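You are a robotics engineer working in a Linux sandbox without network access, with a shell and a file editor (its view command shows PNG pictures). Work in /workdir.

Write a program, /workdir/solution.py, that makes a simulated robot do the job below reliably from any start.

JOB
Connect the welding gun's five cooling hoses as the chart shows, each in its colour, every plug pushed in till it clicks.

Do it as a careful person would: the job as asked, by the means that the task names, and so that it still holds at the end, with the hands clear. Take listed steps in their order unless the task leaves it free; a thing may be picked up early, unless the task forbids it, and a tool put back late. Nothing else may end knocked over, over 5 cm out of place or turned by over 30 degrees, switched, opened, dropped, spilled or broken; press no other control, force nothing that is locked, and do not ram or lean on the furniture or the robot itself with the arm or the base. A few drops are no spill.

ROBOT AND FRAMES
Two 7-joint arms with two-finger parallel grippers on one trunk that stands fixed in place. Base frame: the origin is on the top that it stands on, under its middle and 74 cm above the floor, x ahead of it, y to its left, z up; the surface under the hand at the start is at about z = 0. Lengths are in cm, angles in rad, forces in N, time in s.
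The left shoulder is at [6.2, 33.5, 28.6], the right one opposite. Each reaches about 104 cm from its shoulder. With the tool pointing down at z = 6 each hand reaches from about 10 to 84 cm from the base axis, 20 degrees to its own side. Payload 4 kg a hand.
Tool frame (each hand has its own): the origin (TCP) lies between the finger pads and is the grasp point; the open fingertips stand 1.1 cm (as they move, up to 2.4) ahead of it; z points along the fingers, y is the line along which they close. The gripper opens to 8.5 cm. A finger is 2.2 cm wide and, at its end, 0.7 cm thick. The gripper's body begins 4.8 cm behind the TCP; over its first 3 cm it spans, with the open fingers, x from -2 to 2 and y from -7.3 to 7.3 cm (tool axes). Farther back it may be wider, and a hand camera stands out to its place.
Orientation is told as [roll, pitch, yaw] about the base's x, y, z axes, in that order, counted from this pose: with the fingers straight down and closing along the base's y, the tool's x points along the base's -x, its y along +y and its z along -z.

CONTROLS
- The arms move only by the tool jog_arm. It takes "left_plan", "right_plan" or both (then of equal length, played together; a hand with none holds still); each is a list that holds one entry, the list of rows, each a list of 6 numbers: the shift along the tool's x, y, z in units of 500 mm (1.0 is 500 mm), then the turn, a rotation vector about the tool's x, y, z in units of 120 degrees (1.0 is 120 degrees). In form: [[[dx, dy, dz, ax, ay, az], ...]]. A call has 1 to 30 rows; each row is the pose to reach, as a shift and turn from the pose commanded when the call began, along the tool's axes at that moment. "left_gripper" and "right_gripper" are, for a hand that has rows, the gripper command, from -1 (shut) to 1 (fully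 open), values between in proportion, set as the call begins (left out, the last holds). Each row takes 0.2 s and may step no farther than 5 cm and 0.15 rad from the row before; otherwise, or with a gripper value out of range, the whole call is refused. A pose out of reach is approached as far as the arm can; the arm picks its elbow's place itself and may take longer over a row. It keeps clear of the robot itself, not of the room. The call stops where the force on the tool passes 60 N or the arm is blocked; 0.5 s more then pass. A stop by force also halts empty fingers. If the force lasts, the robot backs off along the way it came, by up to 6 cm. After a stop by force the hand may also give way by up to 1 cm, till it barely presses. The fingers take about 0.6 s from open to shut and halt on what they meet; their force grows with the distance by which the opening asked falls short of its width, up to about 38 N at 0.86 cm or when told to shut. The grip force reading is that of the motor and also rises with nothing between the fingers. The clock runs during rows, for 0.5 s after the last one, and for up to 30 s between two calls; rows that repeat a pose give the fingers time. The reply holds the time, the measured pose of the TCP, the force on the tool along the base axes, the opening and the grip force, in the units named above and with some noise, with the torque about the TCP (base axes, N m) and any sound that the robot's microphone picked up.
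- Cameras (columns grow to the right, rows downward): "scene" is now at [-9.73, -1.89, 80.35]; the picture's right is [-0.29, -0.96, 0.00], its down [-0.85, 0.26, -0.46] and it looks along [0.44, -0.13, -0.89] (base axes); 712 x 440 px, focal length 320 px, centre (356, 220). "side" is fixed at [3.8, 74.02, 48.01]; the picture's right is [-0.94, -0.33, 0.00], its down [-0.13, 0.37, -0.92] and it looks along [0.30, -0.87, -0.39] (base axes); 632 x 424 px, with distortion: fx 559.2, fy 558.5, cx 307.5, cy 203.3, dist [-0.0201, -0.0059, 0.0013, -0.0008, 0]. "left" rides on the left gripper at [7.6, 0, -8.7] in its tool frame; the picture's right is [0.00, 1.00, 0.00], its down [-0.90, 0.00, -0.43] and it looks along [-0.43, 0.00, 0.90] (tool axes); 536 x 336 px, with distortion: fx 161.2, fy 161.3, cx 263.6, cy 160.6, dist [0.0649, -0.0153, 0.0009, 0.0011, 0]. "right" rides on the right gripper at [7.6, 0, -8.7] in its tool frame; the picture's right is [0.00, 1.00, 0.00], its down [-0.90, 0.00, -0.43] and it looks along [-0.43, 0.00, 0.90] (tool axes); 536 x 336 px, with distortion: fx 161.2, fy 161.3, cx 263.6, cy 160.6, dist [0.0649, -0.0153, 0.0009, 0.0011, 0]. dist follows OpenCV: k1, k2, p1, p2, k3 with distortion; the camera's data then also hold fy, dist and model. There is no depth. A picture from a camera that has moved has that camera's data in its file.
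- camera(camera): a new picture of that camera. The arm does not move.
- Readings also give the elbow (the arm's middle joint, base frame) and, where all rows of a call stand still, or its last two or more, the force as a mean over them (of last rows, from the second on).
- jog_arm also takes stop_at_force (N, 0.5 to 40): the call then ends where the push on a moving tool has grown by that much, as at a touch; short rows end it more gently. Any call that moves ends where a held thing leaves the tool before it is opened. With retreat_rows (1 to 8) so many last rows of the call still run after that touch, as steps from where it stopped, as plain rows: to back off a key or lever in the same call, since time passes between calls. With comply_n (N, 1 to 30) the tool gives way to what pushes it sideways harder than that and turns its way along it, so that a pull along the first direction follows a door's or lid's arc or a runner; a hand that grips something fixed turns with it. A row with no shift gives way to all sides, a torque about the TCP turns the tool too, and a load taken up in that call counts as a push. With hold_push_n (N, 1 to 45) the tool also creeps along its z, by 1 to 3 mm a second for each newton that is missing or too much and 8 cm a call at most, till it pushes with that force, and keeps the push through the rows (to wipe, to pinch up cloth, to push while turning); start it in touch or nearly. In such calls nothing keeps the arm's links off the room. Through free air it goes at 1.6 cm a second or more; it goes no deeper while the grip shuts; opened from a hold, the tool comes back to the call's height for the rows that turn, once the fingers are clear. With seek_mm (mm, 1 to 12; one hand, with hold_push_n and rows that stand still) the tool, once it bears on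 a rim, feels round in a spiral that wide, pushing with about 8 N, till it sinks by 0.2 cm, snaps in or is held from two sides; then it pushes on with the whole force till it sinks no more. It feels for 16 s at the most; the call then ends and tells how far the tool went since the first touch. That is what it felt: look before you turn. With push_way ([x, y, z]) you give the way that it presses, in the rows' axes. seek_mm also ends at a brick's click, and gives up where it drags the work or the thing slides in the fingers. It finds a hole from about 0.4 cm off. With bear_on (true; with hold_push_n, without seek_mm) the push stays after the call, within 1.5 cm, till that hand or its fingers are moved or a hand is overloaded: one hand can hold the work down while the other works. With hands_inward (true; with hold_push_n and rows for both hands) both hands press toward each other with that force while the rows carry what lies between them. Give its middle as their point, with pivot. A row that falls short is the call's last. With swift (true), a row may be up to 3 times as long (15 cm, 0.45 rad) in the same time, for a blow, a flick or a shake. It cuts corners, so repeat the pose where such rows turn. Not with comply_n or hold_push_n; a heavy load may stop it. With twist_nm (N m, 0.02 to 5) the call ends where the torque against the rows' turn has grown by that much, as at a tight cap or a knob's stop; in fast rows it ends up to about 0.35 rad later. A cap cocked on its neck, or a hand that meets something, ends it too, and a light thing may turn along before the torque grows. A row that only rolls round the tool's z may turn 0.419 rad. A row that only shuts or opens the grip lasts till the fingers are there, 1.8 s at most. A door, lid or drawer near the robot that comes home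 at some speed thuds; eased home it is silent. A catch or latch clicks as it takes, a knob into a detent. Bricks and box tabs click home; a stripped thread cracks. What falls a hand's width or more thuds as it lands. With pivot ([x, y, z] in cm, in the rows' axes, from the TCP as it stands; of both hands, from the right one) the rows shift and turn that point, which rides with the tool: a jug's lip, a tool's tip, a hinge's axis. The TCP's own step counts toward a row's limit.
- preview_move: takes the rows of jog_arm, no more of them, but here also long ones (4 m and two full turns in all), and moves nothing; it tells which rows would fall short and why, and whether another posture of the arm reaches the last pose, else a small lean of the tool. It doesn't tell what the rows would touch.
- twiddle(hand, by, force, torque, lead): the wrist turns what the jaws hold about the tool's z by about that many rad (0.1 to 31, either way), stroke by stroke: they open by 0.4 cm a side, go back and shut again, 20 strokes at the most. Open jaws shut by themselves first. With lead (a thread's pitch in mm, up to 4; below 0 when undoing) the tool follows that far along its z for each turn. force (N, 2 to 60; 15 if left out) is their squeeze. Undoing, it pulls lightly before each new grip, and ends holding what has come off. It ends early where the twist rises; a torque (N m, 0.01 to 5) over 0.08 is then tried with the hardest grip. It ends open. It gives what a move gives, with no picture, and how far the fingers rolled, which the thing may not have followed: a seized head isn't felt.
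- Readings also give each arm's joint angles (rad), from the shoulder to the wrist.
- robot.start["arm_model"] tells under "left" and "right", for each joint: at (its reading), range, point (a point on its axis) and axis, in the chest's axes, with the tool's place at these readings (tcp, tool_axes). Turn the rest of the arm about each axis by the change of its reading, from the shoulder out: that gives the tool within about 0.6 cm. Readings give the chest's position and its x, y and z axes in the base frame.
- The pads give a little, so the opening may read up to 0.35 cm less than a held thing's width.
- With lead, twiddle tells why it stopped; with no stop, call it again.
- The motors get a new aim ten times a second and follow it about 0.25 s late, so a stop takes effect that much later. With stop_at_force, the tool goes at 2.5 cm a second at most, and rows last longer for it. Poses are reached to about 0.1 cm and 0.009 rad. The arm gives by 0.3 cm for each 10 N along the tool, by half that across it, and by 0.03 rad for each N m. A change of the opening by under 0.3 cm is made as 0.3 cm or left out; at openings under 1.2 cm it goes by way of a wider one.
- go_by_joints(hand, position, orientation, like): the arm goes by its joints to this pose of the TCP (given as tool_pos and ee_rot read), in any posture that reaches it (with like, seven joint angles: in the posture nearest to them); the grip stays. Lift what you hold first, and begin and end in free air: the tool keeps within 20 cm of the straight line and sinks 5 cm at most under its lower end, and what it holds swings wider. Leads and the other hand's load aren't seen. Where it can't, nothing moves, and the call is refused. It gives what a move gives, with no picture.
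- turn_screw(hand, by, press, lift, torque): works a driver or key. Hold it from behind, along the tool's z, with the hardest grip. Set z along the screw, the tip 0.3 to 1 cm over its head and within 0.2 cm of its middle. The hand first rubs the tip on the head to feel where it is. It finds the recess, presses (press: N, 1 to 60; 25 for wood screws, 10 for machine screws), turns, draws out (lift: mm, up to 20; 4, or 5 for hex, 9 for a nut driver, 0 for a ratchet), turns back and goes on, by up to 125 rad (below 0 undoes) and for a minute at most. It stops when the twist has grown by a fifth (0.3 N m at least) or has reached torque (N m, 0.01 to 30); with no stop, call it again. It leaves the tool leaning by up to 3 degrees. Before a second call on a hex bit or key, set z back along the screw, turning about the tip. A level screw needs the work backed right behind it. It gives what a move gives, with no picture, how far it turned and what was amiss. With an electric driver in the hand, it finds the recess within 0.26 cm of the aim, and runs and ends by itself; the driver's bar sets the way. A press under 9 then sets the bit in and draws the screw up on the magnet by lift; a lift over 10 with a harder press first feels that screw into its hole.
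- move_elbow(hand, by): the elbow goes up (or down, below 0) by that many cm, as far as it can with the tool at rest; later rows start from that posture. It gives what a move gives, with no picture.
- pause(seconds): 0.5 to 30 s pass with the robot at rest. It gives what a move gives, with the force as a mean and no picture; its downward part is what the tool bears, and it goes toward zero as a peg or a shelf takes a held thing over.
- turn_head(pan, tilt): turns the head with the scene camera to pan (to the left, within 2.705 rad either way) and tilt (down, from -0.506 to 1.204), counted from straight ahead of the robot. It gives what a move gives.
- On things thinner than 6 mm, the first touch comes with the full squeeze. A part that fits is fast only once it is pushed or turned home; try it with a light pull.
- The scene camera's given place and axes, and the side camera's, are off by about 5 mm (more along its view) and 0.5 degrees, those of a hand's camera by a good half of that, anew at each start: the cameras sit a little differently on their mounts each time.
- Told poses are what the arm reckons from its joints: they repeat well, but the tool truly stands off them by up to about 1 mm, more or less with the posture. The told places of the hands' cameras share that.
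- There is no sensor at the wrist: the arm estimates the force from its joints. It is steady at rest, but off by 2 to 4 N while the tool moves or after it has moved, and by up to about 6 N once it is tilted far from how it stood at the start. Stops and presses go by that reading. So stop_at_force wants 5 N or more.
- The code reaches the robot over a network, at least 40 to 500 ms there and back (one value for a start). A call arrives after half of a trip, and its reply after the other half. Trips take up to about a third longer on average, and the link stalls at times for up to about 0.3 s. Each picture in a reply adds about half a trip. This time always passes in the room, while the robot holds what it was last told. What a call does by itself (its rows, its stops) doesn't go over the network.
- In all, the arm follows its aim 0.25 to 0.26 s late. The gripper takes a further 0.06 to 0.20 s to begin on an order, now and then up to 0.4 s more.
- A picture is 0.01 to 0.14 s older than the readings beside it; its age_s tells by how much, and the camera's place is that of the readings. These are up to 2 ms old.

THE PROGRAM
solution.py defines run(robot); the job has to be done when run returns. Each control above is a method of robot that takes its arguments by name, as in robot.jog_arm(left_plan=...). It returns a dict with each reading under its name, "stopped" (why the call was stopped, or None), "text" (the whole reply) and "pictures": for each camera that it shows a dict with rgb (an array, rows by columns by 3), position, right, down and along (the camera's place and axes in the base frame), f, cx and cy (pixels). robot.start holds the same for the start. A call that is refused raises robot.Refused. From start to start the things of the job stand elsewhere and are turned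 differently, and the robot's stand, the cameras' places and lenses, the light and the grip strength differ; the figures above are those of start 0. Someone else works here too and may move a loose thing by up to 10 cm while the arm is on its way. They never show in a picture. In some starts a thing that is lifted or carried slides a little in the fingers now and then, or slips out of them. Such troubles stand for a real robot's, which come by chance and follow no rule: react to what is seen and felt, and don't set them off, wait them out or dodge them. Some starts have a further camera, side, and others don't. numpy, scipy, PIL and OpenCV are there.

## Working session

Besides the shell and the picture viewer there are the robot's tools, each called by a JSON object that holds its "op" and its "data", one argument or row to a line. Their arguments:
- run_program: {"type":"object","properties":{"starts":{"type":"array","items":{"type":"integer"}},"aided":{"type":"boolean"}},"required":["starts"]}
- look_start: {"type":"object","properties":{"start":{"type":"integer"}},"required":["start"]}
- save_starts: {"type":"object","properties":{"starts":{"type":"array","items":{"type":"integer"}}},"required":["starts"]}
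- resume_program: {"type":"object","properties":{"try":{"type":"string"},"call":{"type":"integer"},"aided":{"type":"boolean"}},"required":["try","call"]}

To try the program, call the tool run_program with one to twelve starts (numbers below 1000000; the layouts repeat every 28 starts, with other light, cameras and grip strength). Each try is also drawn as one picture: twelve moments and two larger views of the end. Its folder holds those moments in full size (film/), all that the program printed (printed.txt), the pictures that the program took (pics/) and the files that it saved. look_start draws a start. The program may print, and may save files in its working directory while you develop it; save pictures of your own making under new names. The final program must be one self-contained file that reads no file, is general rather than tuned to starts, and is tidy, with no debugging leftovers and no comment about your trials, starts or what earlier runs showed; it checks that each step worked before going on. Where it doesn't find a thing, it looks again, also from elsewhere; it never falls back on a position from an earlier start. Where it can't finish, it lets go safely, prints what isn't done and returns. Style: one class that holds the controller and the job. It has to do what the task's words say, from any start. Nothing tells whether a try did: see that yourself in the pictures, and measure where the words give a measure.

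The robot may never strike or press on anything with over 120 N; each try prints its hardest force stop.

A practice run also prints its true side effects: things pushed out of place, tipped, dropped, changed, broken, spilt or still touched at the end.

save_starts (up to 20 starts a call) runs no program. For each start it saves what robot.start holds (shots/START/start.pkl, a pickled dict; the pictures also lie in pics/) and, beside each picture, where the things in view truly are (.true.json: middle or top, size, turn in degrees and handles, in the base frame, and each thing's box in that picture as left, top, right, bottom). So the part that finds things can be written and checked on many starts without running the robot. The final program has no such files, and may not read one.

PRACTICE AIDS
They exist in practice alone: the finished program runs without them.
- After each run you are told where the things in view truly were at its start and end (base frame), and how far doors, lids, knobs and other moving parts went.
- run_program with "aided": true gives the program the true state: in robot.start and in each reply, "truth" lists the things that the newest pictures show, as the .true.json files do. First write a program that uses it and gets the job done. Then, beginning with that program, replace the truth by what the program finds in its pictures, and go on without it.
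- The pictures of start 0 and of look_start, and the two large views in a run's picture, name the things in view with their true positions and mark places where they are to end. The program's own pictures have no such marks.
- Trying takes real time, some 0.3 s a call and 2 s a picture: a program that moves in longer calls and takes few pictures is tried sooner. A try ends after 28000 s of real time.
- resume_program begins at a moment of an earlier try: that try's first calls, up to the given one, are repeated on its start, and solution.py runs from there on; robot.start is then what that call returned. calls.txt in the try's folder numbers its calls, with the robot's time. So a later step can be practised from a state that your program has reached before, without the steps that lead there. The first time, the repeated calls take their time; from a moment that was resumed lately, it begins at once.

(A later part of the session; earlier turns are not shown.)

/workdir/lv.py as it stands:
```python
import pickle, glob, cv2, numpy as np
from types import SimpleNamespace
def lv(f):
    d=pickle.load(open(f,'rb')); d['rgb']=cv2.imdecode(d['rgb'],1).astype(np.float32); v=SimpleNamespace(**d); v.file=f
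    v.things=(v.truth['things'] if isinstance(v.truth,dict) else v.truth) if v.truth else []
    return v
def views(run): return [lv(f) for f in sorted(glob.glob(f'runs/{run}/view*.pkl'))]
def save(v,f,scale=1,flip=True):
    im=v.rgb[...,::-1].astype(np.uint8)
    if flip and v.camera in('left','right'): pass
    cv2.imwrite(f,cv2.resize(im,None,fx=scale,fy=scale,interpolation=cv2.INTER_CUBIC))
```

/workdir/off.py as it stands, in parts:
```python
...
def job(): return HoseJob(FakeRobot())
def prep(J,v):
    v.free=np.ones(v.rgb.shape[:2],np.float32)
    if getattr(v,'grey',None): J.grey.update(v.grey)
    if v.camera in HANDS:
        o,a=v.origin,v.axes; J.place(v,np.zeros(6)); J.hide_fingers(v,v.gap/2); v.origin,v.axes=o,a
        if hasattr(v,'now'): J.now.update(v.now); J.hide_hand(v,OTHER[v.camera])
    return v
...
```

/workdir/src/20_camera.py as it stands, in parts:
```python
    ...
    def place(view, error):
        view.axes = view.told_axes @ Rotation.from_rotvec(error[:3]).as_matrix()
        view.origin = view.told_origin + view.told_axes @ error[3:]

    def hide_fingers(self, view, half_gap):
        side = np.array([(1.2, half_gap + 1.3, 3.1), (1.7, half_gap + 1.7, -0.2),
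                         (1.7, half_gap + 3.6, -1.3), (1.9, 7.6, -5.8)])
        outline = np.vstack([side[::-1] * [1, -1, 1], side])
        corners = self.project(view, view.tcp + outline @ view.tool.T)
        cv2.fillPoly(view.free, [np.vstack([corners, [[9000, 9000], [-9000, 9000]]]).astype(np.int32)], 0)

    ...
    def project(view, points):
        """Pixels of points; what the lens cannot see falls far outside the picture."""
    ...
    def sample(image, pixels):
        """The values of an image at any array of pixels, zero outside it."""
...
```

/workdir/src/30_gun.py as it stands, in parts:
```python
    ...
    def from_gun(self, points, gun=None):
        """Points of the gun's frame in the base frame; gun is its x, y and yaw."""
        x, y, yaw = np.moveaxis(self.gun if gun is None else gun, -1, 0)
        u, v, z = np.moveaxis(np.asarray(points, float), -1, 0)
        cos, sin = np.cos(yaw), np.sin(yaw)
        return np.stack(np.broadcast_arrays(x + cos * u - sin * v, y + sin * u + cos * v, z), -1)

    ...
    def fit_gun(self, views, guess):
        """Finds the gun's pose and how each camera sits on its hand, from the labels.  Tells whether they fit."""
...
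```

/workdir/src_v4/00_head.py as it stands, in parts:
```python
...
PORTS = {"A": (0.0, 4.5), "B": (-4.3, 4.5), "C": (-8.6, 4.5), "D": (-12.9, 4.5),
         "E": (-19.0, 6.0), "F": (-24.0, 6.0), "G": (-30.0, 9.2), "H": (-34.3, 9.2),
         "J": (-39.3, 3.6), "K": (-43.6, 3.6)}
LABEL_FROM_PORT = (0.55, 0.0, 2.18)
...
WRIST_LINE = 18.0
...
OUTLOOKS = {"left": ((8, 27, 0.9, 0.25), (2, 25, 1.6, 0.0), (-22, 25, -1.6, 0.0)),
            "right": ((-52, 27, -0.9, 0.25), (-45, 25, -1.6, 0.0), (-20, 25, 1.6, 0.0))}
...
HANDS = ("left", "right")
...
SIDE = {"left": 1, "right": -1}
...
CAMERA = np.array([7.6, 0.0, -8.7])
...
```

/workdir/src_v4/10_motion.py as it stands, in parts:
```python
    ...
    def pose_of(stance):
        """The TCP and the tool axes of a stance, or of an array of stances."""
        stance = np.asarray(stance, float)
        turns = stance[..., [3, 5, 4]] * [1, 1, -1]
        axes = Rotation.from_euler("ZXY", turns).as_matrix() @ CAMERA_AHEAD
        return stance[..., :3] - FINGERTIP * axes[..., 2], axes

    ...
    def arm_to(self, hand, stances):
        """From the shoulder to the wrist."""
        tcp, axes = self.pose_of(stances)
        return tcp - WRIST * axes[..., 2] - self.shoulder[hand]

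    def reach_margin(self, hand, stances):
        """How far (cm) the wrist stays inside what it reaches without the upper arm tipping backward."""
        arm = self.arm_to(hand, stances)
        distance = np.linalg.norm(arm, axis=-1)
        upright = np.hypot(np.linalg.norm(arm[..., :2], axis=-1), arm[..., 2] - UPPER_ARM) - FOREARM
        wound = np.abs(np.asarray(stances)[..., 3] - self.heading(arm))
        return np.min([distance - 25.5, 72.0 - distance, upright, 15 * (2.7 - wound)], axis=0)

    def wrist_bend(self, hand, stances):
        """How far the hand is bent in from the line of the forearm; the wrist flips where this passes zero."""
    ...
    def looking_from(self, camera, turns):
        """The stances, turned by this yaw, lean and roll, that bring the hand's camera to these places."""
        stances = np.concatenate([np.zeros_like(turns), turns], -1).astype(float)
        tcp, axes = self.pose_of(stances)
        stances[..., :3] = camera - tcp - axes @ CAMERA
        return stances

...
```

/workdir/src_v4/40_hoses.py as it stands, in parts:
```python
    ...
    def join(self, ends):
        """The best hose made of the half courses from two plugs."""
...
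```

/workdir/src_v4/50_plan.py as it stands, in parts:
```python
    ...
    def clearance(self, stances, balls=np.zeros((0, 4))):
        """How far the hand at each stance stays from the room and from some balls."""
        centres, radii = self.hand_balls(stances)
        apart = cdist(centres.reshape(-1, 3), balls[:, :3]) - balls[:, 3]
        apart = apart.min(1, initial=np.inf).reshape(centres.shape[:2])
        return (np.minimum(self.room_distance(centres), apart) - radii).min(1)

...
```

```bash
cd /workdir; cat src/60_act.py; cat t_lab.py; cat lg.sh fails.sh
```

```text
    # ----------------------------------------------------------------- actions

    def approach(self, plan):
        """Brings the open fingers over what they are to take."""
        stances = [plan.stance, self.backed(plan.stance, HOVER)]
        if plan.kind != "connect":
            stances.append(plan.spot)
        if plan.kind != "shift":
            stances.append(self.port_stance(plan.port, self.grip_of(plan.stance, plan.plug), 0, 4))
        self.make_room(plan.hand, stances)
        if not self.reach(plan.hand, stances[1], plan.gap):
            raise Trouble(f"the {plan.hand} hand did not get over the plug")

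    def aim_again(self, plan):
        """Looks at the plug from close by and plans the grip anew."""
        if plan.plug.port:
            return plan
        view, seen = self.look(plan.hand), plan.plug
        plug = self.fit_plug(self.views + 4 * [view], seen, step=0.15)
        if self.plug_score([view], plug.colour, plug.at, plug.axis) < min(0.55, seen.score - 0.3):
            raise Trouble("the plug is not where it was seen")
        seen.at, seen.axis = plug.at, plug.axis
        again = (self.plan_connection if plan.kind == "connect" else self.plan_regrip)(plan.hand, seen, plan.port)
        if again.cost > plan.cost + 8:
            raise Trouble("there is no room for the fingers")
        if again.gap != plan.gap:
            self.set_gap(plan.hand, again.gap)
        return again

    def pinch(self, plan):
        """Goes the last bit and shuts the fingers."""
        hand = plan.hand
        self.glide(hand, [plan.stance], step=0.7, stop_at_force=8)
        stance = self.stance(hand)
        if np.linalg.norm(stance[:3] - plan.stance[:3]) > 0.35:
            raise Trouble("something is in the way of the fingers")
        self.set_gap(hand, 0)
        self.check_hold(hand, plan.width)
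        self.held = SimpleNamespace(hand=hand, stance=stance, plug=plan.plug, port=plan.port)

    def lift(self, plan):
        """Draws what is held out of its port, if it is in one, and lifts it a little."""
        hand, plug = plan.hand, plan.plug
        self.clicked.discard(plug.port)
        if plug.port:
            self.move(hand, [self.held.stance - np.r_[2.5 * plug.axis, 0, 0, 0]], step=0.4)
        self.move(hand, [self.backed(self.stance(hand), 2.5)], step=1.3)
        self.check_hold(hand, plan.width)

    def grasp(self, plan):
        self.move(plan.hand, [self.backed(plan.stance, distance) for distance in (HOVER - 1, 2.0)], step=2.0)
        self.pinch(plan)
        self.lift(plan)

    def regrip(self, plan):
        """Lays the held plug down and, with the fingers still round it, takes it properly."""
        hand, plug = plan.hand, plan.plug
        grip = self.grip_of(self.held.stance, plug)
        self.put_down(plan.spot)
        tcp, axes = self.pose(hand)
        plug.at = np.r_[(tcp + axes @ grip.middle)[:2], SLEEVE_RADIUS]
        plug.axis = self.direction(self.stance(hand)[3], 0)
        self.set_gap(hand, READY_GAP)
        again = self.plan_connection(hand, plug, plan.port)
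        if again.cost > 14:
            raise Trouble("the plug cannot be taken well where it lies now")
        self.pinch(again)
        self.lift(again)

    def check_hold(self, hand, width):
        if not -0.3 < self.gap(hand) - width < 0.15:
            raise Trouble("the fingers do not hold what they should")

    def check_slack(self, hand):
        if np.linalg.norm(self.force(hand)) > 16:
            raise Trouble("the hose is caught")

    def release(self, hand):
        """Opens the fingers and draws them back."""
        self.held = None
        if self.gap(hand) < READY_GAP - 0.2:
            self.set_gap(hand, READY_GAP)
        back = self.backed(self.stance(hand), 5.0)
        if back[2] < TRAVEL_HEIGHT + 4:
            self.glide(hand, self.eased(hand, [back, np.r_[back[:2], max(back[2], TRAVEL_HEIGHT), back[3:]]]), 3.0)

    def carry(self, goal):
        """Takes the held plug to a stance, over the loose hoses and round the front of the loops."""
        hand, plug = self.held.hand, self.held.plug
        here = self.stance(hand)
        (start, first, _), (end, last, _) = self.to_gun(np.array([here[:3], goal[:3]]))
        crossing = any(min(first, last) < PORTS[name][0] < max(first, last) for name in self.seated if name != plug.port)
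        front = -19.0 if crossing else -8.0
        way = []
        for depth, side, share in ((min(start, -8.0), first, 0.1), (min(start, front), first, 0.3),
                                   (min(end, front), last, 1.0)):
            turns = here[3:] + share * (goal[3:] - here[3:])
            at = self.from_gun([depth, side, max(CARRY_HEIGHT, goal[2])])
            if plug.mate and plug.mate.port:
                excess = max(self.strain(plug, at, self.direction(turns[0], 0)), 0)
                at -= 1.1 * excess * self.unit((at - self.at_port(plug.mate.port, 5)) * [1, 1, 0])
            way.append(np.r_[at, turns])
        self.move(hand, self.eased(hand, way + [goal]), step=3.0)

    def put_down(self, spot):
        """Lifts what is held till the plug is off the bench, and lays it down."""
        hand = self.held.hand
        here = self.stance(hand)
        lift = min(3 + 0.45 * np.linalg.norm(self.held.stance[:3] - self.held.plug.at), 9)
        way = [np.r_[here[:2], max(here[2], self.held.stance[2] + lift), here[3:]]]
        way += [spot + [0, 0, height, 0, 0, 0] for height in (lift, 2.0)]
        self.move(hand, self.eased(hand, way), step=2.0)
        self.glide(hand, [spot], step=0.7, stop_at_force=8)
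        self.used_spots = np.vstack([self.used_spots, spot[:2]])
        self.held = None

    def measure_grip(self, name, grip):
        """How the plug sits in the fingers now, as the other hand's camera sees it."""
        hand, colour = self.held.hand, self.held.plug.colour
        tcp, axes = self.pose(hand)
        busy = [self.stance(hand), self.port_stance(name, grip, self.stance(hand)[5], 0)]
        views = []
        for slope in (0.75, 0.5):
            stance = self.watching(hand, tcp + axes @ grip.middle, slope, busy)
            if stance is not None and self.glide(OTHER[hand], self.eased(OTHER[hand], [stance])):
                views.append(self.look(OTHER[hand]))
        self.check_hold(hand, 2 * SLEEVE_RADIUS)
        if not views:
            return grip
        forward, down, lean = np.reshape(np.meshgrid(*np.linspace(-1, 1, 9) * [[1.0], [0.7], [0.55]]), (3, -1))
        at = tcp + (grip.middle + np.column_stack([forward, 0 * down, down])) @ axes.T
        axis = self.direction(0, grip.lean + lean) @ axes.T
        best = (self.plug_score(views, colour, at, axis) - 0.1 * (forward ** 2 + down ** 2 + lean ** 2)).argmax()
        plug = self.fit_plug(views, self.plug(colour, at[best], axis[best]), 0.12, (0.3, 60, 0.3, 200, 1), axes)
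        return self.grip_of(self.stance(hand), plug) if plug.score > 0.4 else grip

    def nudge(self, hand, shift, turn=np.zeros(3)):
        """A slow small move from the pose last commanded, given in the base frame.  Tells what was heard."""
        count = int(np.linalg.norm(shift) / 0.3) + 1
        row = (np.array([shift, turn]) @ self.pose(hand)[1]).ravel()
        return self.jog(hand, np.outer(np.arange(1, count + 1) / count, row)).get("heard") or ""

    def push(self, name, grip):
        """Pushes the plug into the port.  Tells whether it went in; if not, it is drawn back."""
        hand = self.held.hand
        inward = self.direction(self.gun[2], 0)
        rest, straight = self.force(hand), self.pose(hand)[1]
        gone, turned, load = np.zeros((3, 3))
        heard = ""
        for step, stuck in ((1.5, 1.45), (1.0, 1.05), *[(0.4, 1.0)] * 6):
            shift = step * inward + 0.03 * (load - (load @ inward) * inward)
            turn = Rotation.from_matrix(straight @ self.pose(hand)[1].T).as_rotvec()
            heard += self.nudge(hand, shift, turn)
            gone, turned, load = gone + shift, turned + turn, self.force(hand) - rest
            tcp, axes = self.pose(hand)
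            short = (self.at_port(name, 0) - tcp - axes @ grip.middle) @ inward
            if "snap" in heard or short > stuck or load @ inward < -38 or self.now["stopped"]:
                break
        if "snap" not in heard and short > 0.8:
            self.nudge(hand, -gone, -turned)
            self.check_hold(hand, 2 * SLEEVE_RADIUS)
            return False
        for _ in range(2):
            heard += self.nudge(hand, 0.035 * (self.force(hand) - rest), -turned / 2)
        if "snap" in heard and "pop" not in heard:
            self.clicked.add(name)
        return True

    def insert(self, name, grip, probes):
        """Feels for the way into a port.  Tells whether the plug is in."""
        hand = self.held.hand
        roll, cost = self.port_roll(hand, name, grip)
        if cost == np.inf or grip.middle[2] > FINGERTIP + 0.3:
            raise Trouble("the plug has slid too far in the fingers")
        self.move(hand, [self.port_stance(name, grip, roll, 3.8)], step=2.0)
        self.check_slack(hand)
        for side, up, lean in probes:
            tip = grip.middle + NIPPLE_TIP * self.direction(0, grip.lean)
            guess = SimpleNamespace(middle=tip - NIPPLE_TIP * self.direction(0, grip.lean + lean), lean=grip.lean + lean)
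            aim = self.port_stance(name, guess, roll, 2.2) + [0, side, up, 0, 0, 0]
            for _ in range(2):
                self.move(hand, [aim], step=0.8)
            self.check_hold(hand, 2 * SLEEVE_RADIUS)
            if self.push(name, guess):
                return True
        self.move(hand, [self.port_stance(name, grip, roll, 3.8)], step=0.8)
        return False

    def connect(self, hand, name):
        """Brings the held plug to its port and pushes it in."""
        grip = self.grip_of(self.held.stance, self.held.plug)
        stage = self.port_stance(name, grip, self.port_roll(hand, name, grip)[0], 8)
        stage[2] = CARRY_HEIGHT
        self.carry(stage)
        self.check_slack(hand)
        for probes in (PROBES[:5], PROBES):
            grip = self.measure_grip(name, grip)
            if self.insert(name, grip, probes):
                return
            self.move(hand, self.eased(hand, [stage]), step=2.0)
        self.bad_ports.append((hand, name))
        raise Trouble("the plug did not enter")

    def let_go(self, hand):
        """After a trouble: lays down what the hand still holds, and opens it."""
        try:
            if self.held and self.gap(hand) > 0.4:
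                spot = self.plan_spot(hand, self.held.stance, self.held.plug, self.held.port)[0]
                self.make_room(hand, [self.stance(hand), spot])
                if np.linalg.norm(self.stance(hand)[:3] - spot[:3]) > 8:
                    self.carry(spot + [0, 0, CARRY_HEIGHT, 0, 0, 0])
                self.put_down(spot)
        except Trouble as trouble:
            print(trouble)
        self.release(hand)

    def attempt(self, plan):
        self.tries.append(plan.port)
        try:
            self.approach(plan)
            if plan.kind == "shift":
                self.grasp(plan)
                self.put_down(plan.spot)
            else:
                plan = self.aim_again(plan)
                self.grasp(plan)
                if plan.kind == "regrip":
                    self.regrip(plan)
                self.connect(plan.hand, plan.port)
            self.release(plan.hand)
        except Trouble as trouble:
            print(f"Port {plan.port}: {trouble}.")
            if not self.held:
                self.bad_spots = np.vstack([self.bad_spots, plan.stance[:2]])
            self.let_go(plan.hand)

    def missing(self):
        """The connections that the last survey does not show as made."""
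        return [f"{left}-{right}" for _, left, right in CHART
                if not {left, right} <= self.clicked or self.seated[left].mate is not self.seated[right]]

    def work(self):
        """Looks and acts, round after round, till all is connected or nothing more can be done."""
        self.find_gun()
        self.measure_gun()
        self.survey(again=False)
        idle = 0
        while self.missing() and idle < 4 and len(self.tries) < ROUNDS:
            plan = self.next_plan()
            idle = 0 if plan else idle + 1
            if plan:
                self.attempt(plan)
            self.survey(again=not plan)

    def run(self):
        try:
            self.work()
        except (Trouble, self.robot.Refused) as trouble:
            print(f"Stopped: {trouble}.")
            if self.held:
                self.let_go(self.held.hand)
        for hand in sorted(HANDS, key=lambda hand: -SIDE[hand] * self.stance(hand)[1]):
            self.park(hand, 32)
        missing = self.missing()
        print("Not done: " + ", ".join(missing) if missing else "All five hoses are connected and have clicked.")
from off import *
import glob
run=sys.argv[1]; first=int(sys.argv[2]) if len(sys.argv)>2 else 1
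V=[lv(f'runs/{run}/view{n:03d}.pkl') for n in range(first,first+6)]; J=job(); J.gun=lv(f'runs/{run}/view030.pkl').gun; ims=[]
for v in V:
    prep(J,v); J.place(v,np.zeros(6)); L=J.find_labels(v,2.0)
    im=cv2.resize(v.rgb[...,::-1].astype(np.uint8),None,fx=1.6,fy=1.6,interpolation=cv2.INTER_CUBIC)
    for name in PORTS:
        c=(J.project(v,J.from_gun(np.add([0.0,*PORTS[name]],LABEL_FROM_PORT)))+0.5)*1.6-0.5
        cv2.circle(im,tuple(np.int32(np.clip(c,-999,1999)*8).tolist()),10,(255,0,255),-1,cv2.LINE_AA,3)
        if name in L: cv2.circle(im,tuple(np.int32(((L[name]+0.5)*1.6-0.5)*8).tolist()),90,(0,255,0),1,cv2.LINE_AA,3)
    ims.append(im)
cv2.imwrite('v/a.png',np.vstack([np.hstack([ims[i],ims[i+3]]) for i in range(3)]))
# compact log: lg.sh RUN [from] [to]
grep -v '^  ' runs/$1/log.txt | grep -v '^aim\|^grip' | sed 's/array//g; s/  */ /g; s/\[ /[/g; s/stopped in row.*: the force on the tool changed.*/TOUCH/' | awk '/^== survey/{o=$2" "$3" "$4; for(i=5;i<=NF;i++){ t=$i; while (t ~ /\[/ && t !~ /\]/) {i++; t=t $i}; if (t ~ /!/ || t ~ /^[A-K]/ || prev=="!MISS") o=o" "t; prev=t}; print o; next} {print}' | cut -c1-${W:-170}
for f in "$@"; do echo "## $f"; awk '/^PLAN/{p=$0} /^GLIDE FAILED|^OTHER/{print substr(p,1,70); print prev; print $0} {prev=$0}' runs/$f/log.txt | sed 's/hand out of reach, approached as far as the arm can//; s/ F \[[^]]*\] gap [0-9.]*//' | cut -c1-220; done
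```

```bash
cd /workdir; python t_lab.py 014_start30 7; ls runs | tail -20; cat off.py
```

```text
012_start6
012_start7
012_start8
012_start9
013_start1
013_start10
013_start12
013_start8
014_start28
014_start29
014_start30
014_start31
014_start32
014_start34
014_start36
014_start37
014_start38
014_start39
014_start40
014_start41
import glob,sys
from lv import *
src=''.join(open(f).read() for f in sorted(glob.glob('src/*.py')))
G={}; exec(compile(src,'all','exec'),G); globals().update({k:v for k,v in G.items() if not k.startswith('__')})
import pickle
np.set_printoptions(precision=2,suppress=True,linewidth=200)
class FakeRobot: start=pickle.load(open('shots/0/start.pkl','rb'))
def job(): return HoseJob(FakeRobot())
def prep(J,v):
    v.free=np.ones(v.rgb.shape[:2],np.float32)
    if getattr(v,'grey',None): J.grey.update(v.grey)
    if v.camera in HANDS:
        o,a=v.origin,v.axes; J.place(v,np.zeros(6)); J.hide_fingers(v,v.gap/2); v.origin,v.axes=o,a
        if hasattr(v,'now'): J.now.update(v.now); J.hide_hand(v,OTHER[v.camera])
    return v
def true_plugs(views):
    H={}
    for v in views:
        for t in v.things: H[(t['name'],tuple(np.round(t['centre'],0)))]=t
    T=list(H.values()); plugs=[]
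    for t in T:
        if 'hose plug' in t['name']:
            col=t['name'].split()[0]; c=np.array(t['centre'])
            if any(np.linalg.norm(p.centre-c)<0.5 for p in plugs): continue
            ks=[(abs(np.linalg.norm(np.array(k)-c)-2.4),i,np.array(k)) for i,h in enumerate(T) if h['name']==col+' cooling hose' for k in h['corners']]
            if not ks: continue
            best=min(ks,key=lambda x:x[0])
            a=c-best[2]; a/=np.linalg.norm(a)
            plugs.append(SimpleNamespace(colour=col,centre=c,at=c-0.4*a,axis=a,hose=best[1],res=best[0],t=t))
    return plugs
def surveys(run):
    S={}
    for v in views(run):
        if v.tag.startswith('survey'): S.setdefault(v.tag,[]).append(v)
    return S
def load(J,V):
    J.gun=V[0].gun; J.views=[prep(J,v) for v in V]; J.clicked=set(getattr(V[0],'clicked',PORTS)); J.read_survey()
def report(J):
    T=true_plugs(J.views); out=[]
    for p in J.plugs: p.true=min((t for t in T if t.colour==p.colour),key=lambda t:np.linalg.norm(t.at-p.at),default=None)
    for p in J.plugs:
        e=np.linalg.norm(p.true.at-p.at) if p.true else 0
        flag=('!%.1f%s'%(e,J.to_gun(p.at).round(1)) if e>0.45 else '')+('' if p.mate else '!lone')+('!pair' if p.mate and p.true and p.true.hose!=p.mate.true.hose else '')
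        out.append((p.port+('' if p.port in J.clicked else '(%.2f)'%p.short) if p.port else '%s%.2f'%(p.colour[0],p.score))+flag)
    return ' '.join(out+['!MISS %s%s'%(t.colour[0],J.to_gun(t.at).round(1)) for t in T if not any(p.true is t for p in J.plugs)])
def top(J,plan=None,S=10):
    im=np.full((S*58,S*90,3),60,np.uint8); col={'red':(0,0,255),'blue':(255,120,0),'yellow':(0,220,220)}
    px=lambda p:tuple(np.int32((np.array([18,6])-J.to_gun(np.asarray(p)[:3])[[1,0]])*S).tolist())
    for lo,hi,*_ in GUN_BLOCKS: cv2.rectangle(im,px(J.from_gun(lo)),px(J.from_gun(hi)),(120,120,120),-1)
    for b in J.untraced: cv2.circle(im,px(b),2,(170,170,170),-1)
    B=[(b,p.colour) for p in J.plugs for b in J.outline(p)]
    for b,c in sorted(B,key=lambda x:x[0][2]): cv2.circle(im,px(b),int(b[3]*S*0.8),tuple(np.clip(np.array(col[c])*0.7+min(b[2],9)*16,0,255).tolist()),-1)
    for t in true_plugs(J.views): cv2.line(im,px(t.at),px(t.at+3*t.axis),(255,255,255),1)
    if plan:
        for st,c in ((plan.stance,(0,255,0)),(plan.spot,(255,0,255))):
            if st is None: continue
            tcp,ax=J.pose_of(st)
            for s in(1,-1): cv2.polylines(im,[np.array([px(tcp+ax@[x,s*y,2.4]) for x,y in np.array(((-1.1,0),(1.1,0),(1.1,.7),(-1.1,.7)))+[0,plan.gap/2]])],True,c,1)
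        if plan.spot is not None:
            laid,turns=J.layings(plan.plug); k=np.linalg.norm(J.free_end(plan.plug)[:-1]-plan.stance[:3],axis=1).argmin()
            b=(np.linalg.norm(laid[:,k,:2]-plan.spot[:2],axis=1)+9*abs(turns[:,k]+plan.stance[3]-plan.spot[3])).argmin(); cv2.polylines(im,[np.array([px(p) for p in laid[b]])],False,(255,0,255),1)
        cv2.putText(im,'%s %s %.1f'%(plan.port,plan.hand,plan.cost),(5,S*47),0,0.6,(0,255,0),1)
    return im
```

View /workdir/v/a.png

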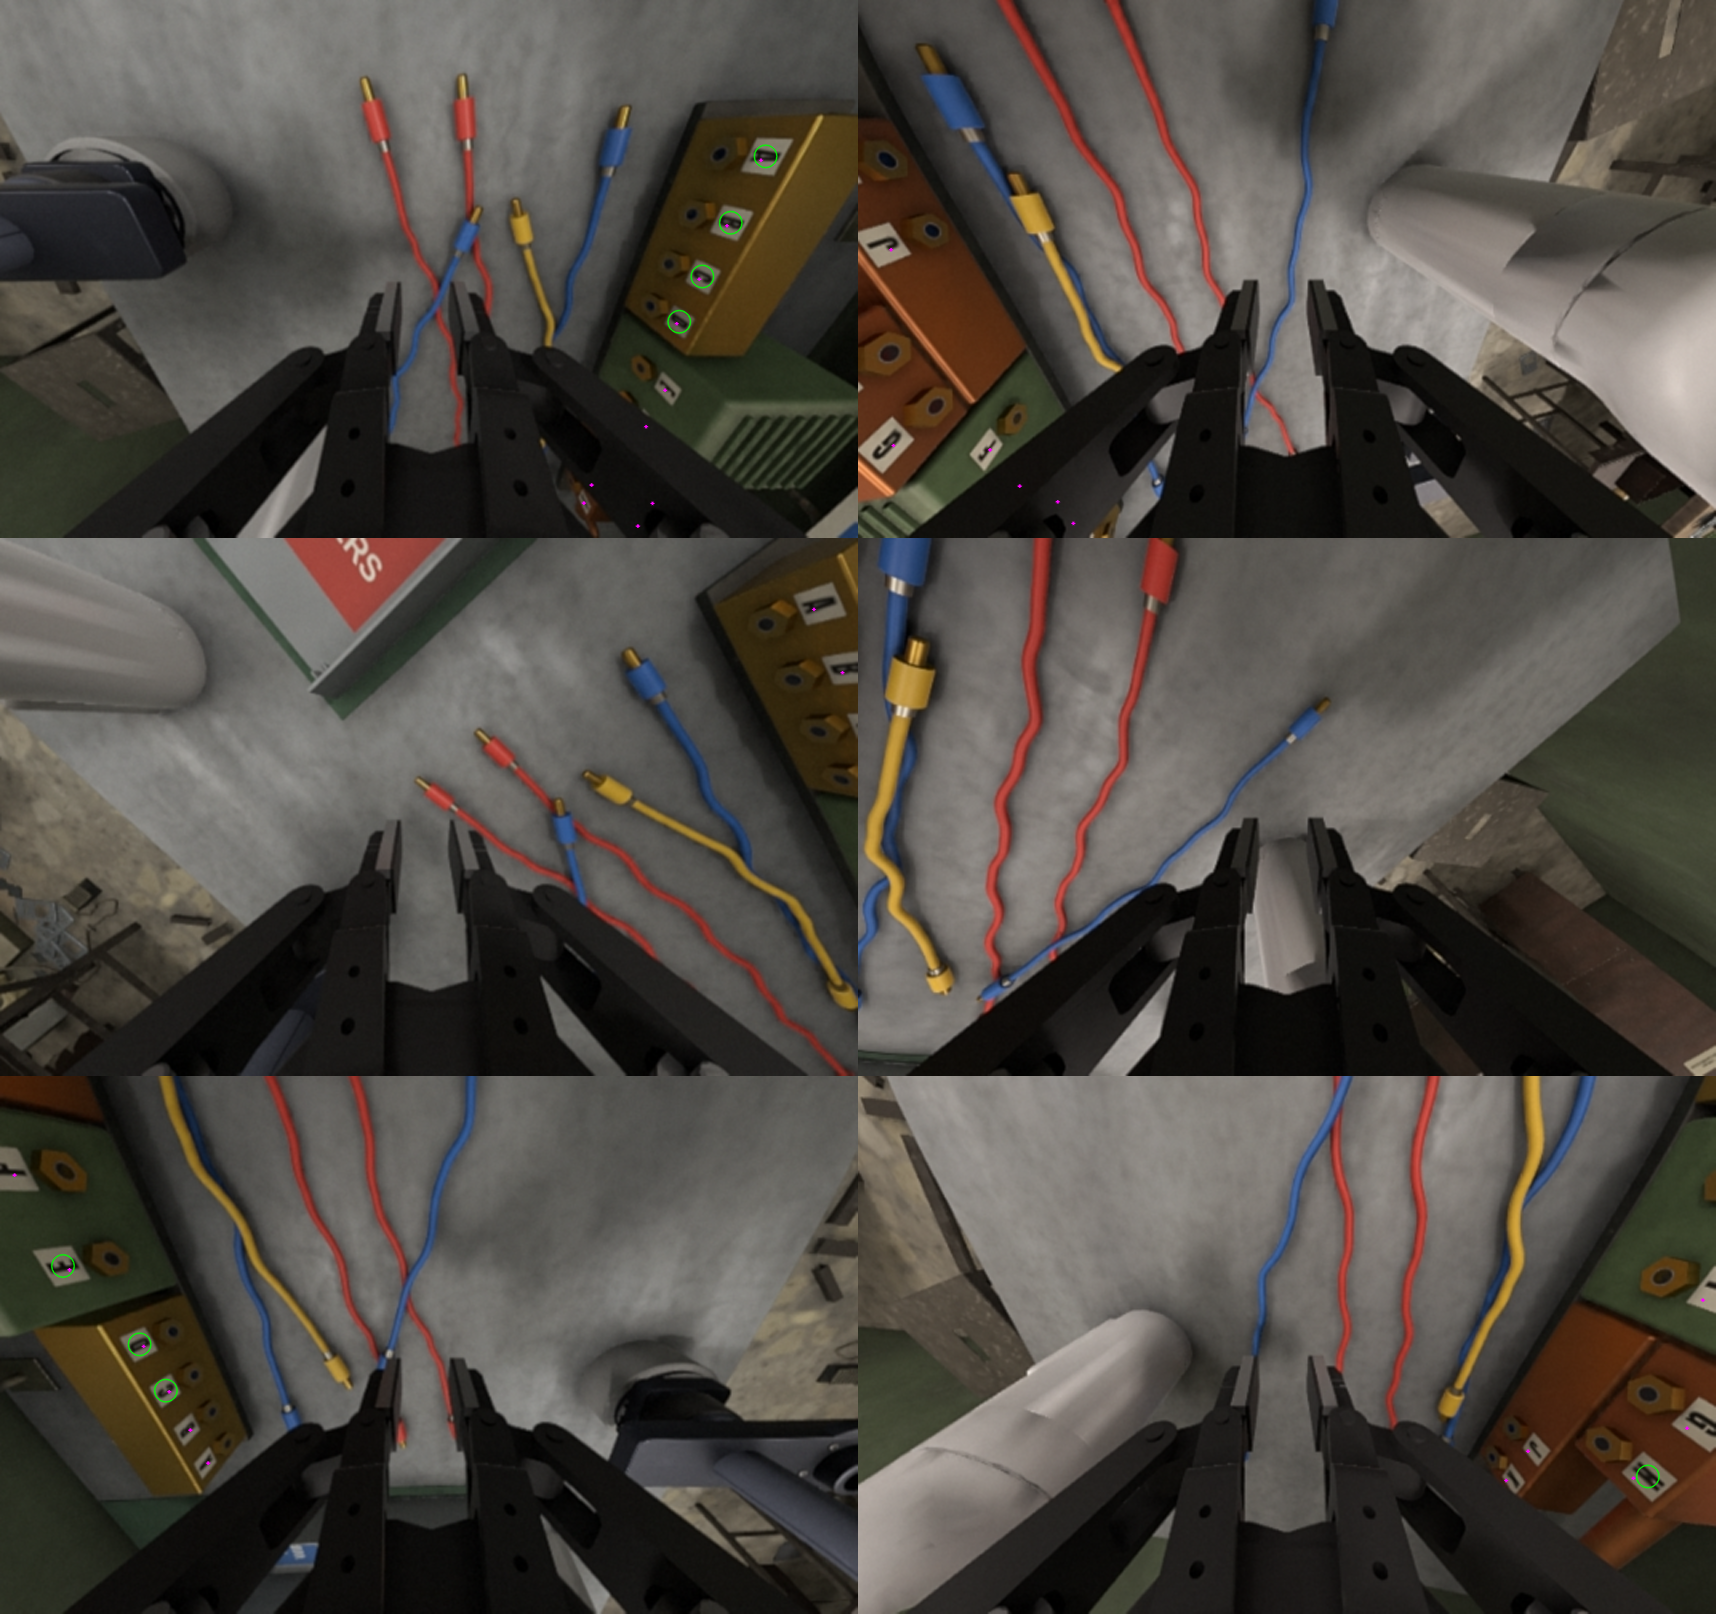

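```bash
cd /workdir; cat > t_vis.py <<'E'
from off import *
import glob
rows=[]
for run in sorted(glob.glob('runs/014*'))+sorted(glob.glob('runs/013*')):
    if run.endswith('31'): continue
    V=[]
    for f in sorted(glob.glob(f'{run}/view*.pkl')):
        v=lv(f)
        if v.tag: after=v; break
        V.append(v)
    J=job(); H=[v for v in V if v.camera!='scene']
    for v in H: prep(J,v); v.labels={}
    true=np.r_[np.round((after.gun[:2]-3.5)/5)*5+3.5,0]
    J.fit_gun(H,true); print(run,(J.gun-true)*[1,1,44],J.mount['left']*[100,100,100,1,1,1],J.mount['right']*[100,100,100,1,1,1])
    for v in H:
        for k,name in enumerate(PORTS):
            p=J.from_gun(np.add([0.0,*PORTS[name]],LABEL_FROM_PORT)); px=J.project(v,p); r=p-v.origin; d=np.linalg.norm(r)
            c=J.project(v,p+np.array([[0,a,b] for a in(-1.45,1.45) for b in(-1.3,1.3)]))
            if (J.sample(v.free,c)>0.99).all():
                rows.append((k,r[0]/d,d,name in v.labels,np.linalg.norm(v.labels[name]-px) if name in v.labels else np.nan))
R=np.array(rows,float); np.save('vis.npy',R)
for lo in np.arange(0.3,0.8,0.05):
    for a,b in((0,24),(24,30),(30,36),(36,60)):
        m=(R[:,1]>=lo)&(R[:,1]<lo+0.05)&(R[:,2]>=a)&(R[:,2]<b)
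        print('%.2f'%lo,a,m.sum(),'%.2f %.2f'%(R[m,3].mean(),np.sqrt(np.nanmean(R[m,4]**2))) if m.any() else '-',end=' | ')
    print()
for k in range(10): m=R[:,0]==k; print(list(PORTS)[k],m.sum(),R[m,3].mean().round(2),np.sqrt(np.nanmean(R[m,4]**2)).round(2))
E
python t_vis.py 2>&1 | grep -v Warn
```

```text
  print('%.2f'%lo,a,m.sum(),'%.2f %.2f'%(R[m,3].mean(),np.sqrt(np.nanmean(R[m,4]**2))) if m.any() else '-',end=' | ')
runs/014_start28 [ 0.01 -0.02 -0.09] [ 0.43  0.29  0.32  0.1  -0.14 -0.29] [ 0.2   0.04 -0.03  0.24 -0.23 -0.43]
runs/014_start29 [-0.13 -0.    0.06] [ 0.03  0.09  0.67  0.01  0.1  -0.43] [-0.05 -0.01 -0.56 -0.    0.08  0.36]
runs/014_start30 [ 0.03  0.01 -0.02] [-0.16  0.43  0.04 -0.15  0.15  0.26] [-0.16 -0.42  0.31 -0.04  0.3   0.44]
runs/014_start32 [-0.04  0.11  0.09] [ 0.04  0.01 -0.88 -0.23  0.15  0.43] [-0.35  0.12  0.62  0.31 -0.1   0.61]
runs/014_start34 [-0.03  0.01  0.06] [-0.18  0.28 -0.55  0.12  0.05 -0.59] [-0.33  0.62  0.26  0.35  0.31 -0.1 ]
runs/014_start36 [0.   0.09 0.02] [ 0.26  0.01  0.23 -0.06 -0.27 -0.31] [-0.14  0.18 -0.33  0.05  0.39  0.01]
runs/014_start37 [-0.01 -0.01 -0.04] [-0.12 -0.28  0.31  0.03 -0.03 -0.4 ] [ 0.01  0.01 -0.63  0.1   0.21  0.41]
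runs/014_start38 [-0.04  0.05  0.2 ] [-0.24 -0.02  0.28  0.13  0.13 -0.19] [ 0.08 -0.16 -0.19  0.2  -0.1   0.03]
runs/014_start39 [-0.05 -0.06  0.11] [-0.21 -0.01 -0.66  0.03  0.12  0.31] [-0.34  0.36  0.22 -0.22 -0.05 -0.2 ]
runs/014_start40 [-0.01  0.1  -0.  ] [-0.23  0.34  0.42 -0.01 -0.18  0.22] [-0.63  0.02 -0.2  -0.28 -0.23  0.25]
runs/014_start41 [0.   0.   0.03] [ 0.08 -0.14  0.08 -0.18 -0.15  0.07] [-0.17  0.22 -0.57  0.11  0.37  0.12]
runs/013_start1 [-0.08 -0.06  0.08] [ 0.19 -0.15 -0.76  0.36  0.09  0.04] [-0.22 -0.49  0.47 -0.11 -0.02 -0.29]
runs/013_start10 [ 0.04 -0.04 -0.13] [ 0.24 -0.45  0.15  0.36 -0.27 -0.05] [-0.15 -0.27  0.27 -0.04 -0.03 -0.36]
runs/013_start12 [-0.   -0.04 -0.09] [ 0.01 -0.42 -0.02  0.31 -0.03 -0.12] [ 0.49 -0.07  0.36 -0.11 -0.16 -0.32]
runs/013_start8 [-0.05 -0.03 -0.03] [-0.19 -0.1   0.02  0.21  0.21  0.21] [-0.16 -0.71 -0.36  0.07  0.12 -0.46]
0.30 0 0 - | 0.30 24 0 - | 0.30 30 1 0.00 nan | 0.30 36 1 1.00 0.22 | 
0.35 0 0 - | 0.35 24 0 - | 0.35 30 2 1.00 0.14 | 0.35 36 2 1.00 0.35 | 
0.40 0 0 - | 0.40 24 3 1.00 0.35 | 0.40 30 3 1.00 0.19 | 0.40 36 5 1.00 0.15 | 
0.45 0 0 - | 0.45 24 3 1.00 0.14 | 0.45 30 8 1.00 0.13 | 0.45 36 0 - | 
0.50 0 2 1.00 0.44 | 0.50 24 22 1.00 0.25 | 0.50 30 13 1.00 0.18 | 0.50 36 0 - | 
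0.55 0 9 1.00 0.36 | 0.55 24 41 0.98 0.24 | 0.55 30 3 1.00 0.13 | 0.55 36 0 - | 
0.60 0 10 1.00 0.34 | 0.60 24 76 1.00 0.39 | 0.60 30 5 1.00 0.17 | 0.60 36 0 - | 
0.65 0 40 1.00 0.32 | 0.65 24 47 1.00 0.28 | 0.65 30 4 1.00 0.11 | 0.65 36 0 - | 
0.70 0 15 1.00 0.20 | 0.70 24 44 1.00 0.28 | 0.70 30 0 - | 0.70 36 0 - | 
0.75 0 0 - | 0.75 24 11 1.00 0.35 | 0.75 30 0 - | 0.75 36 0 - | 
A 41 1.0 0.34
B 38 1.0 0.2
C 58 0.98 0.22
D 45 1.0 0.17
E 46 1.0 0.24
F 45 0.98 0.26
G 21 1.0 0.31
H 17 1.0 0.43
J 31 1.0 0.4
K 28 1.0 0.48
```

```bash
cd /workdir; cat > t_out.py <<'E'
from off import *
rng=np.random.default_rng(0); J=job()
v0=prep(J,lv('runs/014_start30/view002.pkl')); J.place(v0,np.zeros(6))
v0.free=np.ones(v0.rgb.shape[:2],np.float32); J.hide_fingers(v0,1.2)
camR=v0.tool.T@v0.told_axes; free=v0.free
LAB=np.array([np.add([0.0,*PORTS[n]],LABEL_FROM_PORT) for n in PORTS])
def skew(r): return np.cross(np.eye(3),r[...,None,:])
def info(st,gun):
    tcp,ax=J.pose_of(st); o=tcp+ax@CAMERA; R=ax@camR; P=J.from_gun(LAB,gun)
    v=SimpleNamespace(origin=np.zeros(3),axes=np.eye(3),dist=v0.dist,focal=v0.focal,centre=v0.centre)
    C=P[:,None]+np.array([[0,a,b] for a in(-1.6,1.6) for b in(-1.5,1.5)])
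    loc=np.einsum('slci,sij->slcj',C[None]-o[:,None,None],R)
    seen=(J.sample(free,J.project(v,loc))>0.99).all(-1)&(loc[...,2]>3).all(-1)
    r=P[None]-o[:,None]; d=np.linalg.norm(r,axis=-1); u=r/d[...,None]; seen&=(u[...,0]>0.4)&(d<42)
    A=(np.eye(3)-u[...,None]*u[...,None,:])/d[...,None,None]
    G=np.zeros(r.shape+(9,)); G[...,0,0]=1; G[...,1,1]=1; G[...,2]=np.cross([0,0,1],P-[*gun[:2],0]); G[...,3:6]=skew(r)@R[:,None]; G[...,6:]=-R[:,None]
    K=A@G*(seen/np.hypot(0.0012,0.05/d))[...,None,None]
    return np.einsum('slij,slik->sjk',K,K),seen
def stances(c,gun):
    return J.looking_from(J.from_gun(np.c_[-c[:,0],c[:,1],c[:,2]],gun),c[:,3:]+[gun[2],0,0])
def cands(hand):
    s=SIDE[hand]; n=40000
    c=np.c_[rng.integers(10,20,n),-22+s*rng.integers(-8,32,n),rng.integers(22,30,n),rng.integers(-17,18,n)/10,rng.integers(-3,7,n)/10,rng.integers(-4,5,n)/10]
    for gx in(37.5,43.5,50.5):
        for gy in(-7,6,19):
            J.gun=np.array([gx,gy,0]); st=stances(c,J.gun); w=J.arm_to(hand,st)+J.shoulder[hand]
            c=c[(J.reach_margin(hand,st)>1)&(J.clearance(st)>4)&(w[:,0]>WRIST_LINE-1)&(st[:,2]>11)&(J.wrist_bend(hand,st)>0.2)]
    return c
gun=np.array([43.5,6,0]); errs=[(0,0,0),(2.2,1,0.02),(-2.2,1,-0.02),(2.2,-1,-0.02),(-2.2,-1,0.02)]
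prior=np.diag(1/np.r_[5,5,0.2,np.tile([0.006]*3+[0.35]*3,2)]**2)
def big(I,hand):
    idx=np.r_[0:3,np.arange(6)+(3 if hand=='left' else 9)]; B=np.zeros(I.shape[:-2]+(15,15)); B[...,idx[:,None],idx]=I; return B
W=[np.r_[0,2,0,np.zeros(12)],np.r_[1,0,0,np.zeros(12)],np.r_[1,0,44,np.zeros(12)]]
for h in(3,9):
    for p in([0,0,22],[10,-8,20],[-10,-8,20]):
        B=np.zeros((3,15)); B[:,h:h+3]=skew(np.array(p,float)); B[:,h+3:h+6]=-np.eye(3); u=np.array(p)/np.linalg.norm(p); W+=list(0.6*(np.eye(3)-np.outer(u,u))@B)
W=np.array(W)
def score(T): return np.einsum('ai,...ij,aj->...',W,np.linalg.inv(T),W).mean(0)**0.5
def table(c,hand):
    o=[info(stances(c,gun+e),gun) for e in errs]; return big(np.array([a for a,_ in o]),hand),np.array([b for _,b in o])
old={h:np.array([(16,*o,0) for o in OUTLOOKS[h]],float) for h in HANDS}
print('old',score(prior+sum(table(old[h],h)[0].sum(1) for h in HANDS)),[table(old[h],h)[1].sum(-1).mean(0) for h in HANDS])
O={}
for h in HANDS:
    c=cands(h); I,s=table(c,h); k=s.sum(-1).min(0)>=3; O[h]=c[k],I[:,k],s[:,k]; print(h,len(c),k.sum())
for N in(3,4,5):
    pick={h:[] for h in HANDS}
    for it in range(3*N):
        for h in HANDS:
            if len(pick[h])==N: pick[h].pop(0)
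            T=prior+sum((O[g][1][:,pick[g]].sum(1) for g in HANDS))
            sc=score(T[:,None]+O[h][1])*(1+0.03*np.abs(O[h][0][:,5])); sc[pick[h]]=9; pick[h].append(sc.argmin())
    print(N,sc.min())
    for h in HANDS:
        for k in pick[h]: print('  ',h,O[h][0][k],O[h][2][:,k].sum(-1),''.join(np.array(list(PORTS))[O[h][2][0,k]]))
E
time python t_out.py
```

```text
old 0.15566560267001758 [array([4.2, 3.2, 3.6]), array([2.4, 2.8, 2.8])]
left 1935 213
right 726 40
3 0.10637090065874721
   left [12.  -4.  27.   1.2  0.  -0.2] [5 3 5 4 4] BCDEF
   left [ 12.  -28.   28.   -1.7   0.2   0.1] [4 3 4 4 4] FGHJ
   left [ 11.  -19.   24.   -1.1   0.3   0.1] [4 3 5 4 4] BCDE
   right [ 12.  -27.   25.   -1.4   0.6  -0.1] [5 3 5 4 5] FGHJK
   right [ 13.  -16.   24.   -1.5  -0.3  -0.1] [4 3 3 4 4] ABCD
   right [ 12.  -17.   25.    1.6   0.3   0.1] [3 3 4 4 4] CDE
4 0.08888239297524966
   left [12.  -4.  27.   1.2  0.  -0.2] [5 3 5 4 4] BCDEF
   left [15.   0.  29.   1.1  0.1  0. ] [6 5 7 5 6] ABCDEF
   left [ 11.  -19.   24.   -1.1   0.3   0.1] [4 3 5 4 4] BCDE
   left [ 14.  -10.   25.   -1.7  -0.2   0.3] [3 3 3 4 4] ABC
   right [ 12.  -27.   25.   -1.4   0.6  -0.1] [5 3 5 4 5] FGHJK
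   right [ 13.  -16.   24.   -1.5  -0.3  -0.1] [4 3 3 4 4] ABCD
   right [ 12.  -17.   25.    1.6   0.3   0.1] [3 3 4 4 4] CDE
   right [ 11.  -33.   26.    1.7   0.2   0.1] [3 3 4 3 3] GHJ
5 0.07665845447439837
   left [15.   0.  29.   1.1  0.1  0. ] [6 5 7 5 6] ABCDEF
   left [ 12.  -28.   28.   -1.7   0.2   0.1] [4 3 4 4 4] FGHJ
   left [ 11.  -18.   24.   -1.1   0.3  -0.1] [5 3 4 3 5] ABCDE
   left [ 14.  -10.   25.   -1.7  -0.2   0.3] [3 3 3 4 4] ABC
   left [12.  -4.  27.   1.2  0.  -0.2] [5 3 5 4 4] BCDEF
   right [ 12.  -27.   25.   -1.4   0.6  -0.1] [5 3 5 4 5] FGHJK
   right [ 13.  -16.   24.   -1.5  -0.3  -0.1] [4 3 3 4 4] ABCD
   right [ 12.  -17.   25.    1.6   0.3   0.1] [3 3 4 4 4] CDE
   right [ 11.  -33.   26.    1.7   0.2   0.1] [3 3 4 3 3] GHJ
   right [ 10.  -15.   24.   -1.2   0.3   0.2] [3 3 4 3 4] CDE
real	0m7.823s
user	0m7.203s
sys	0m0.771s
```

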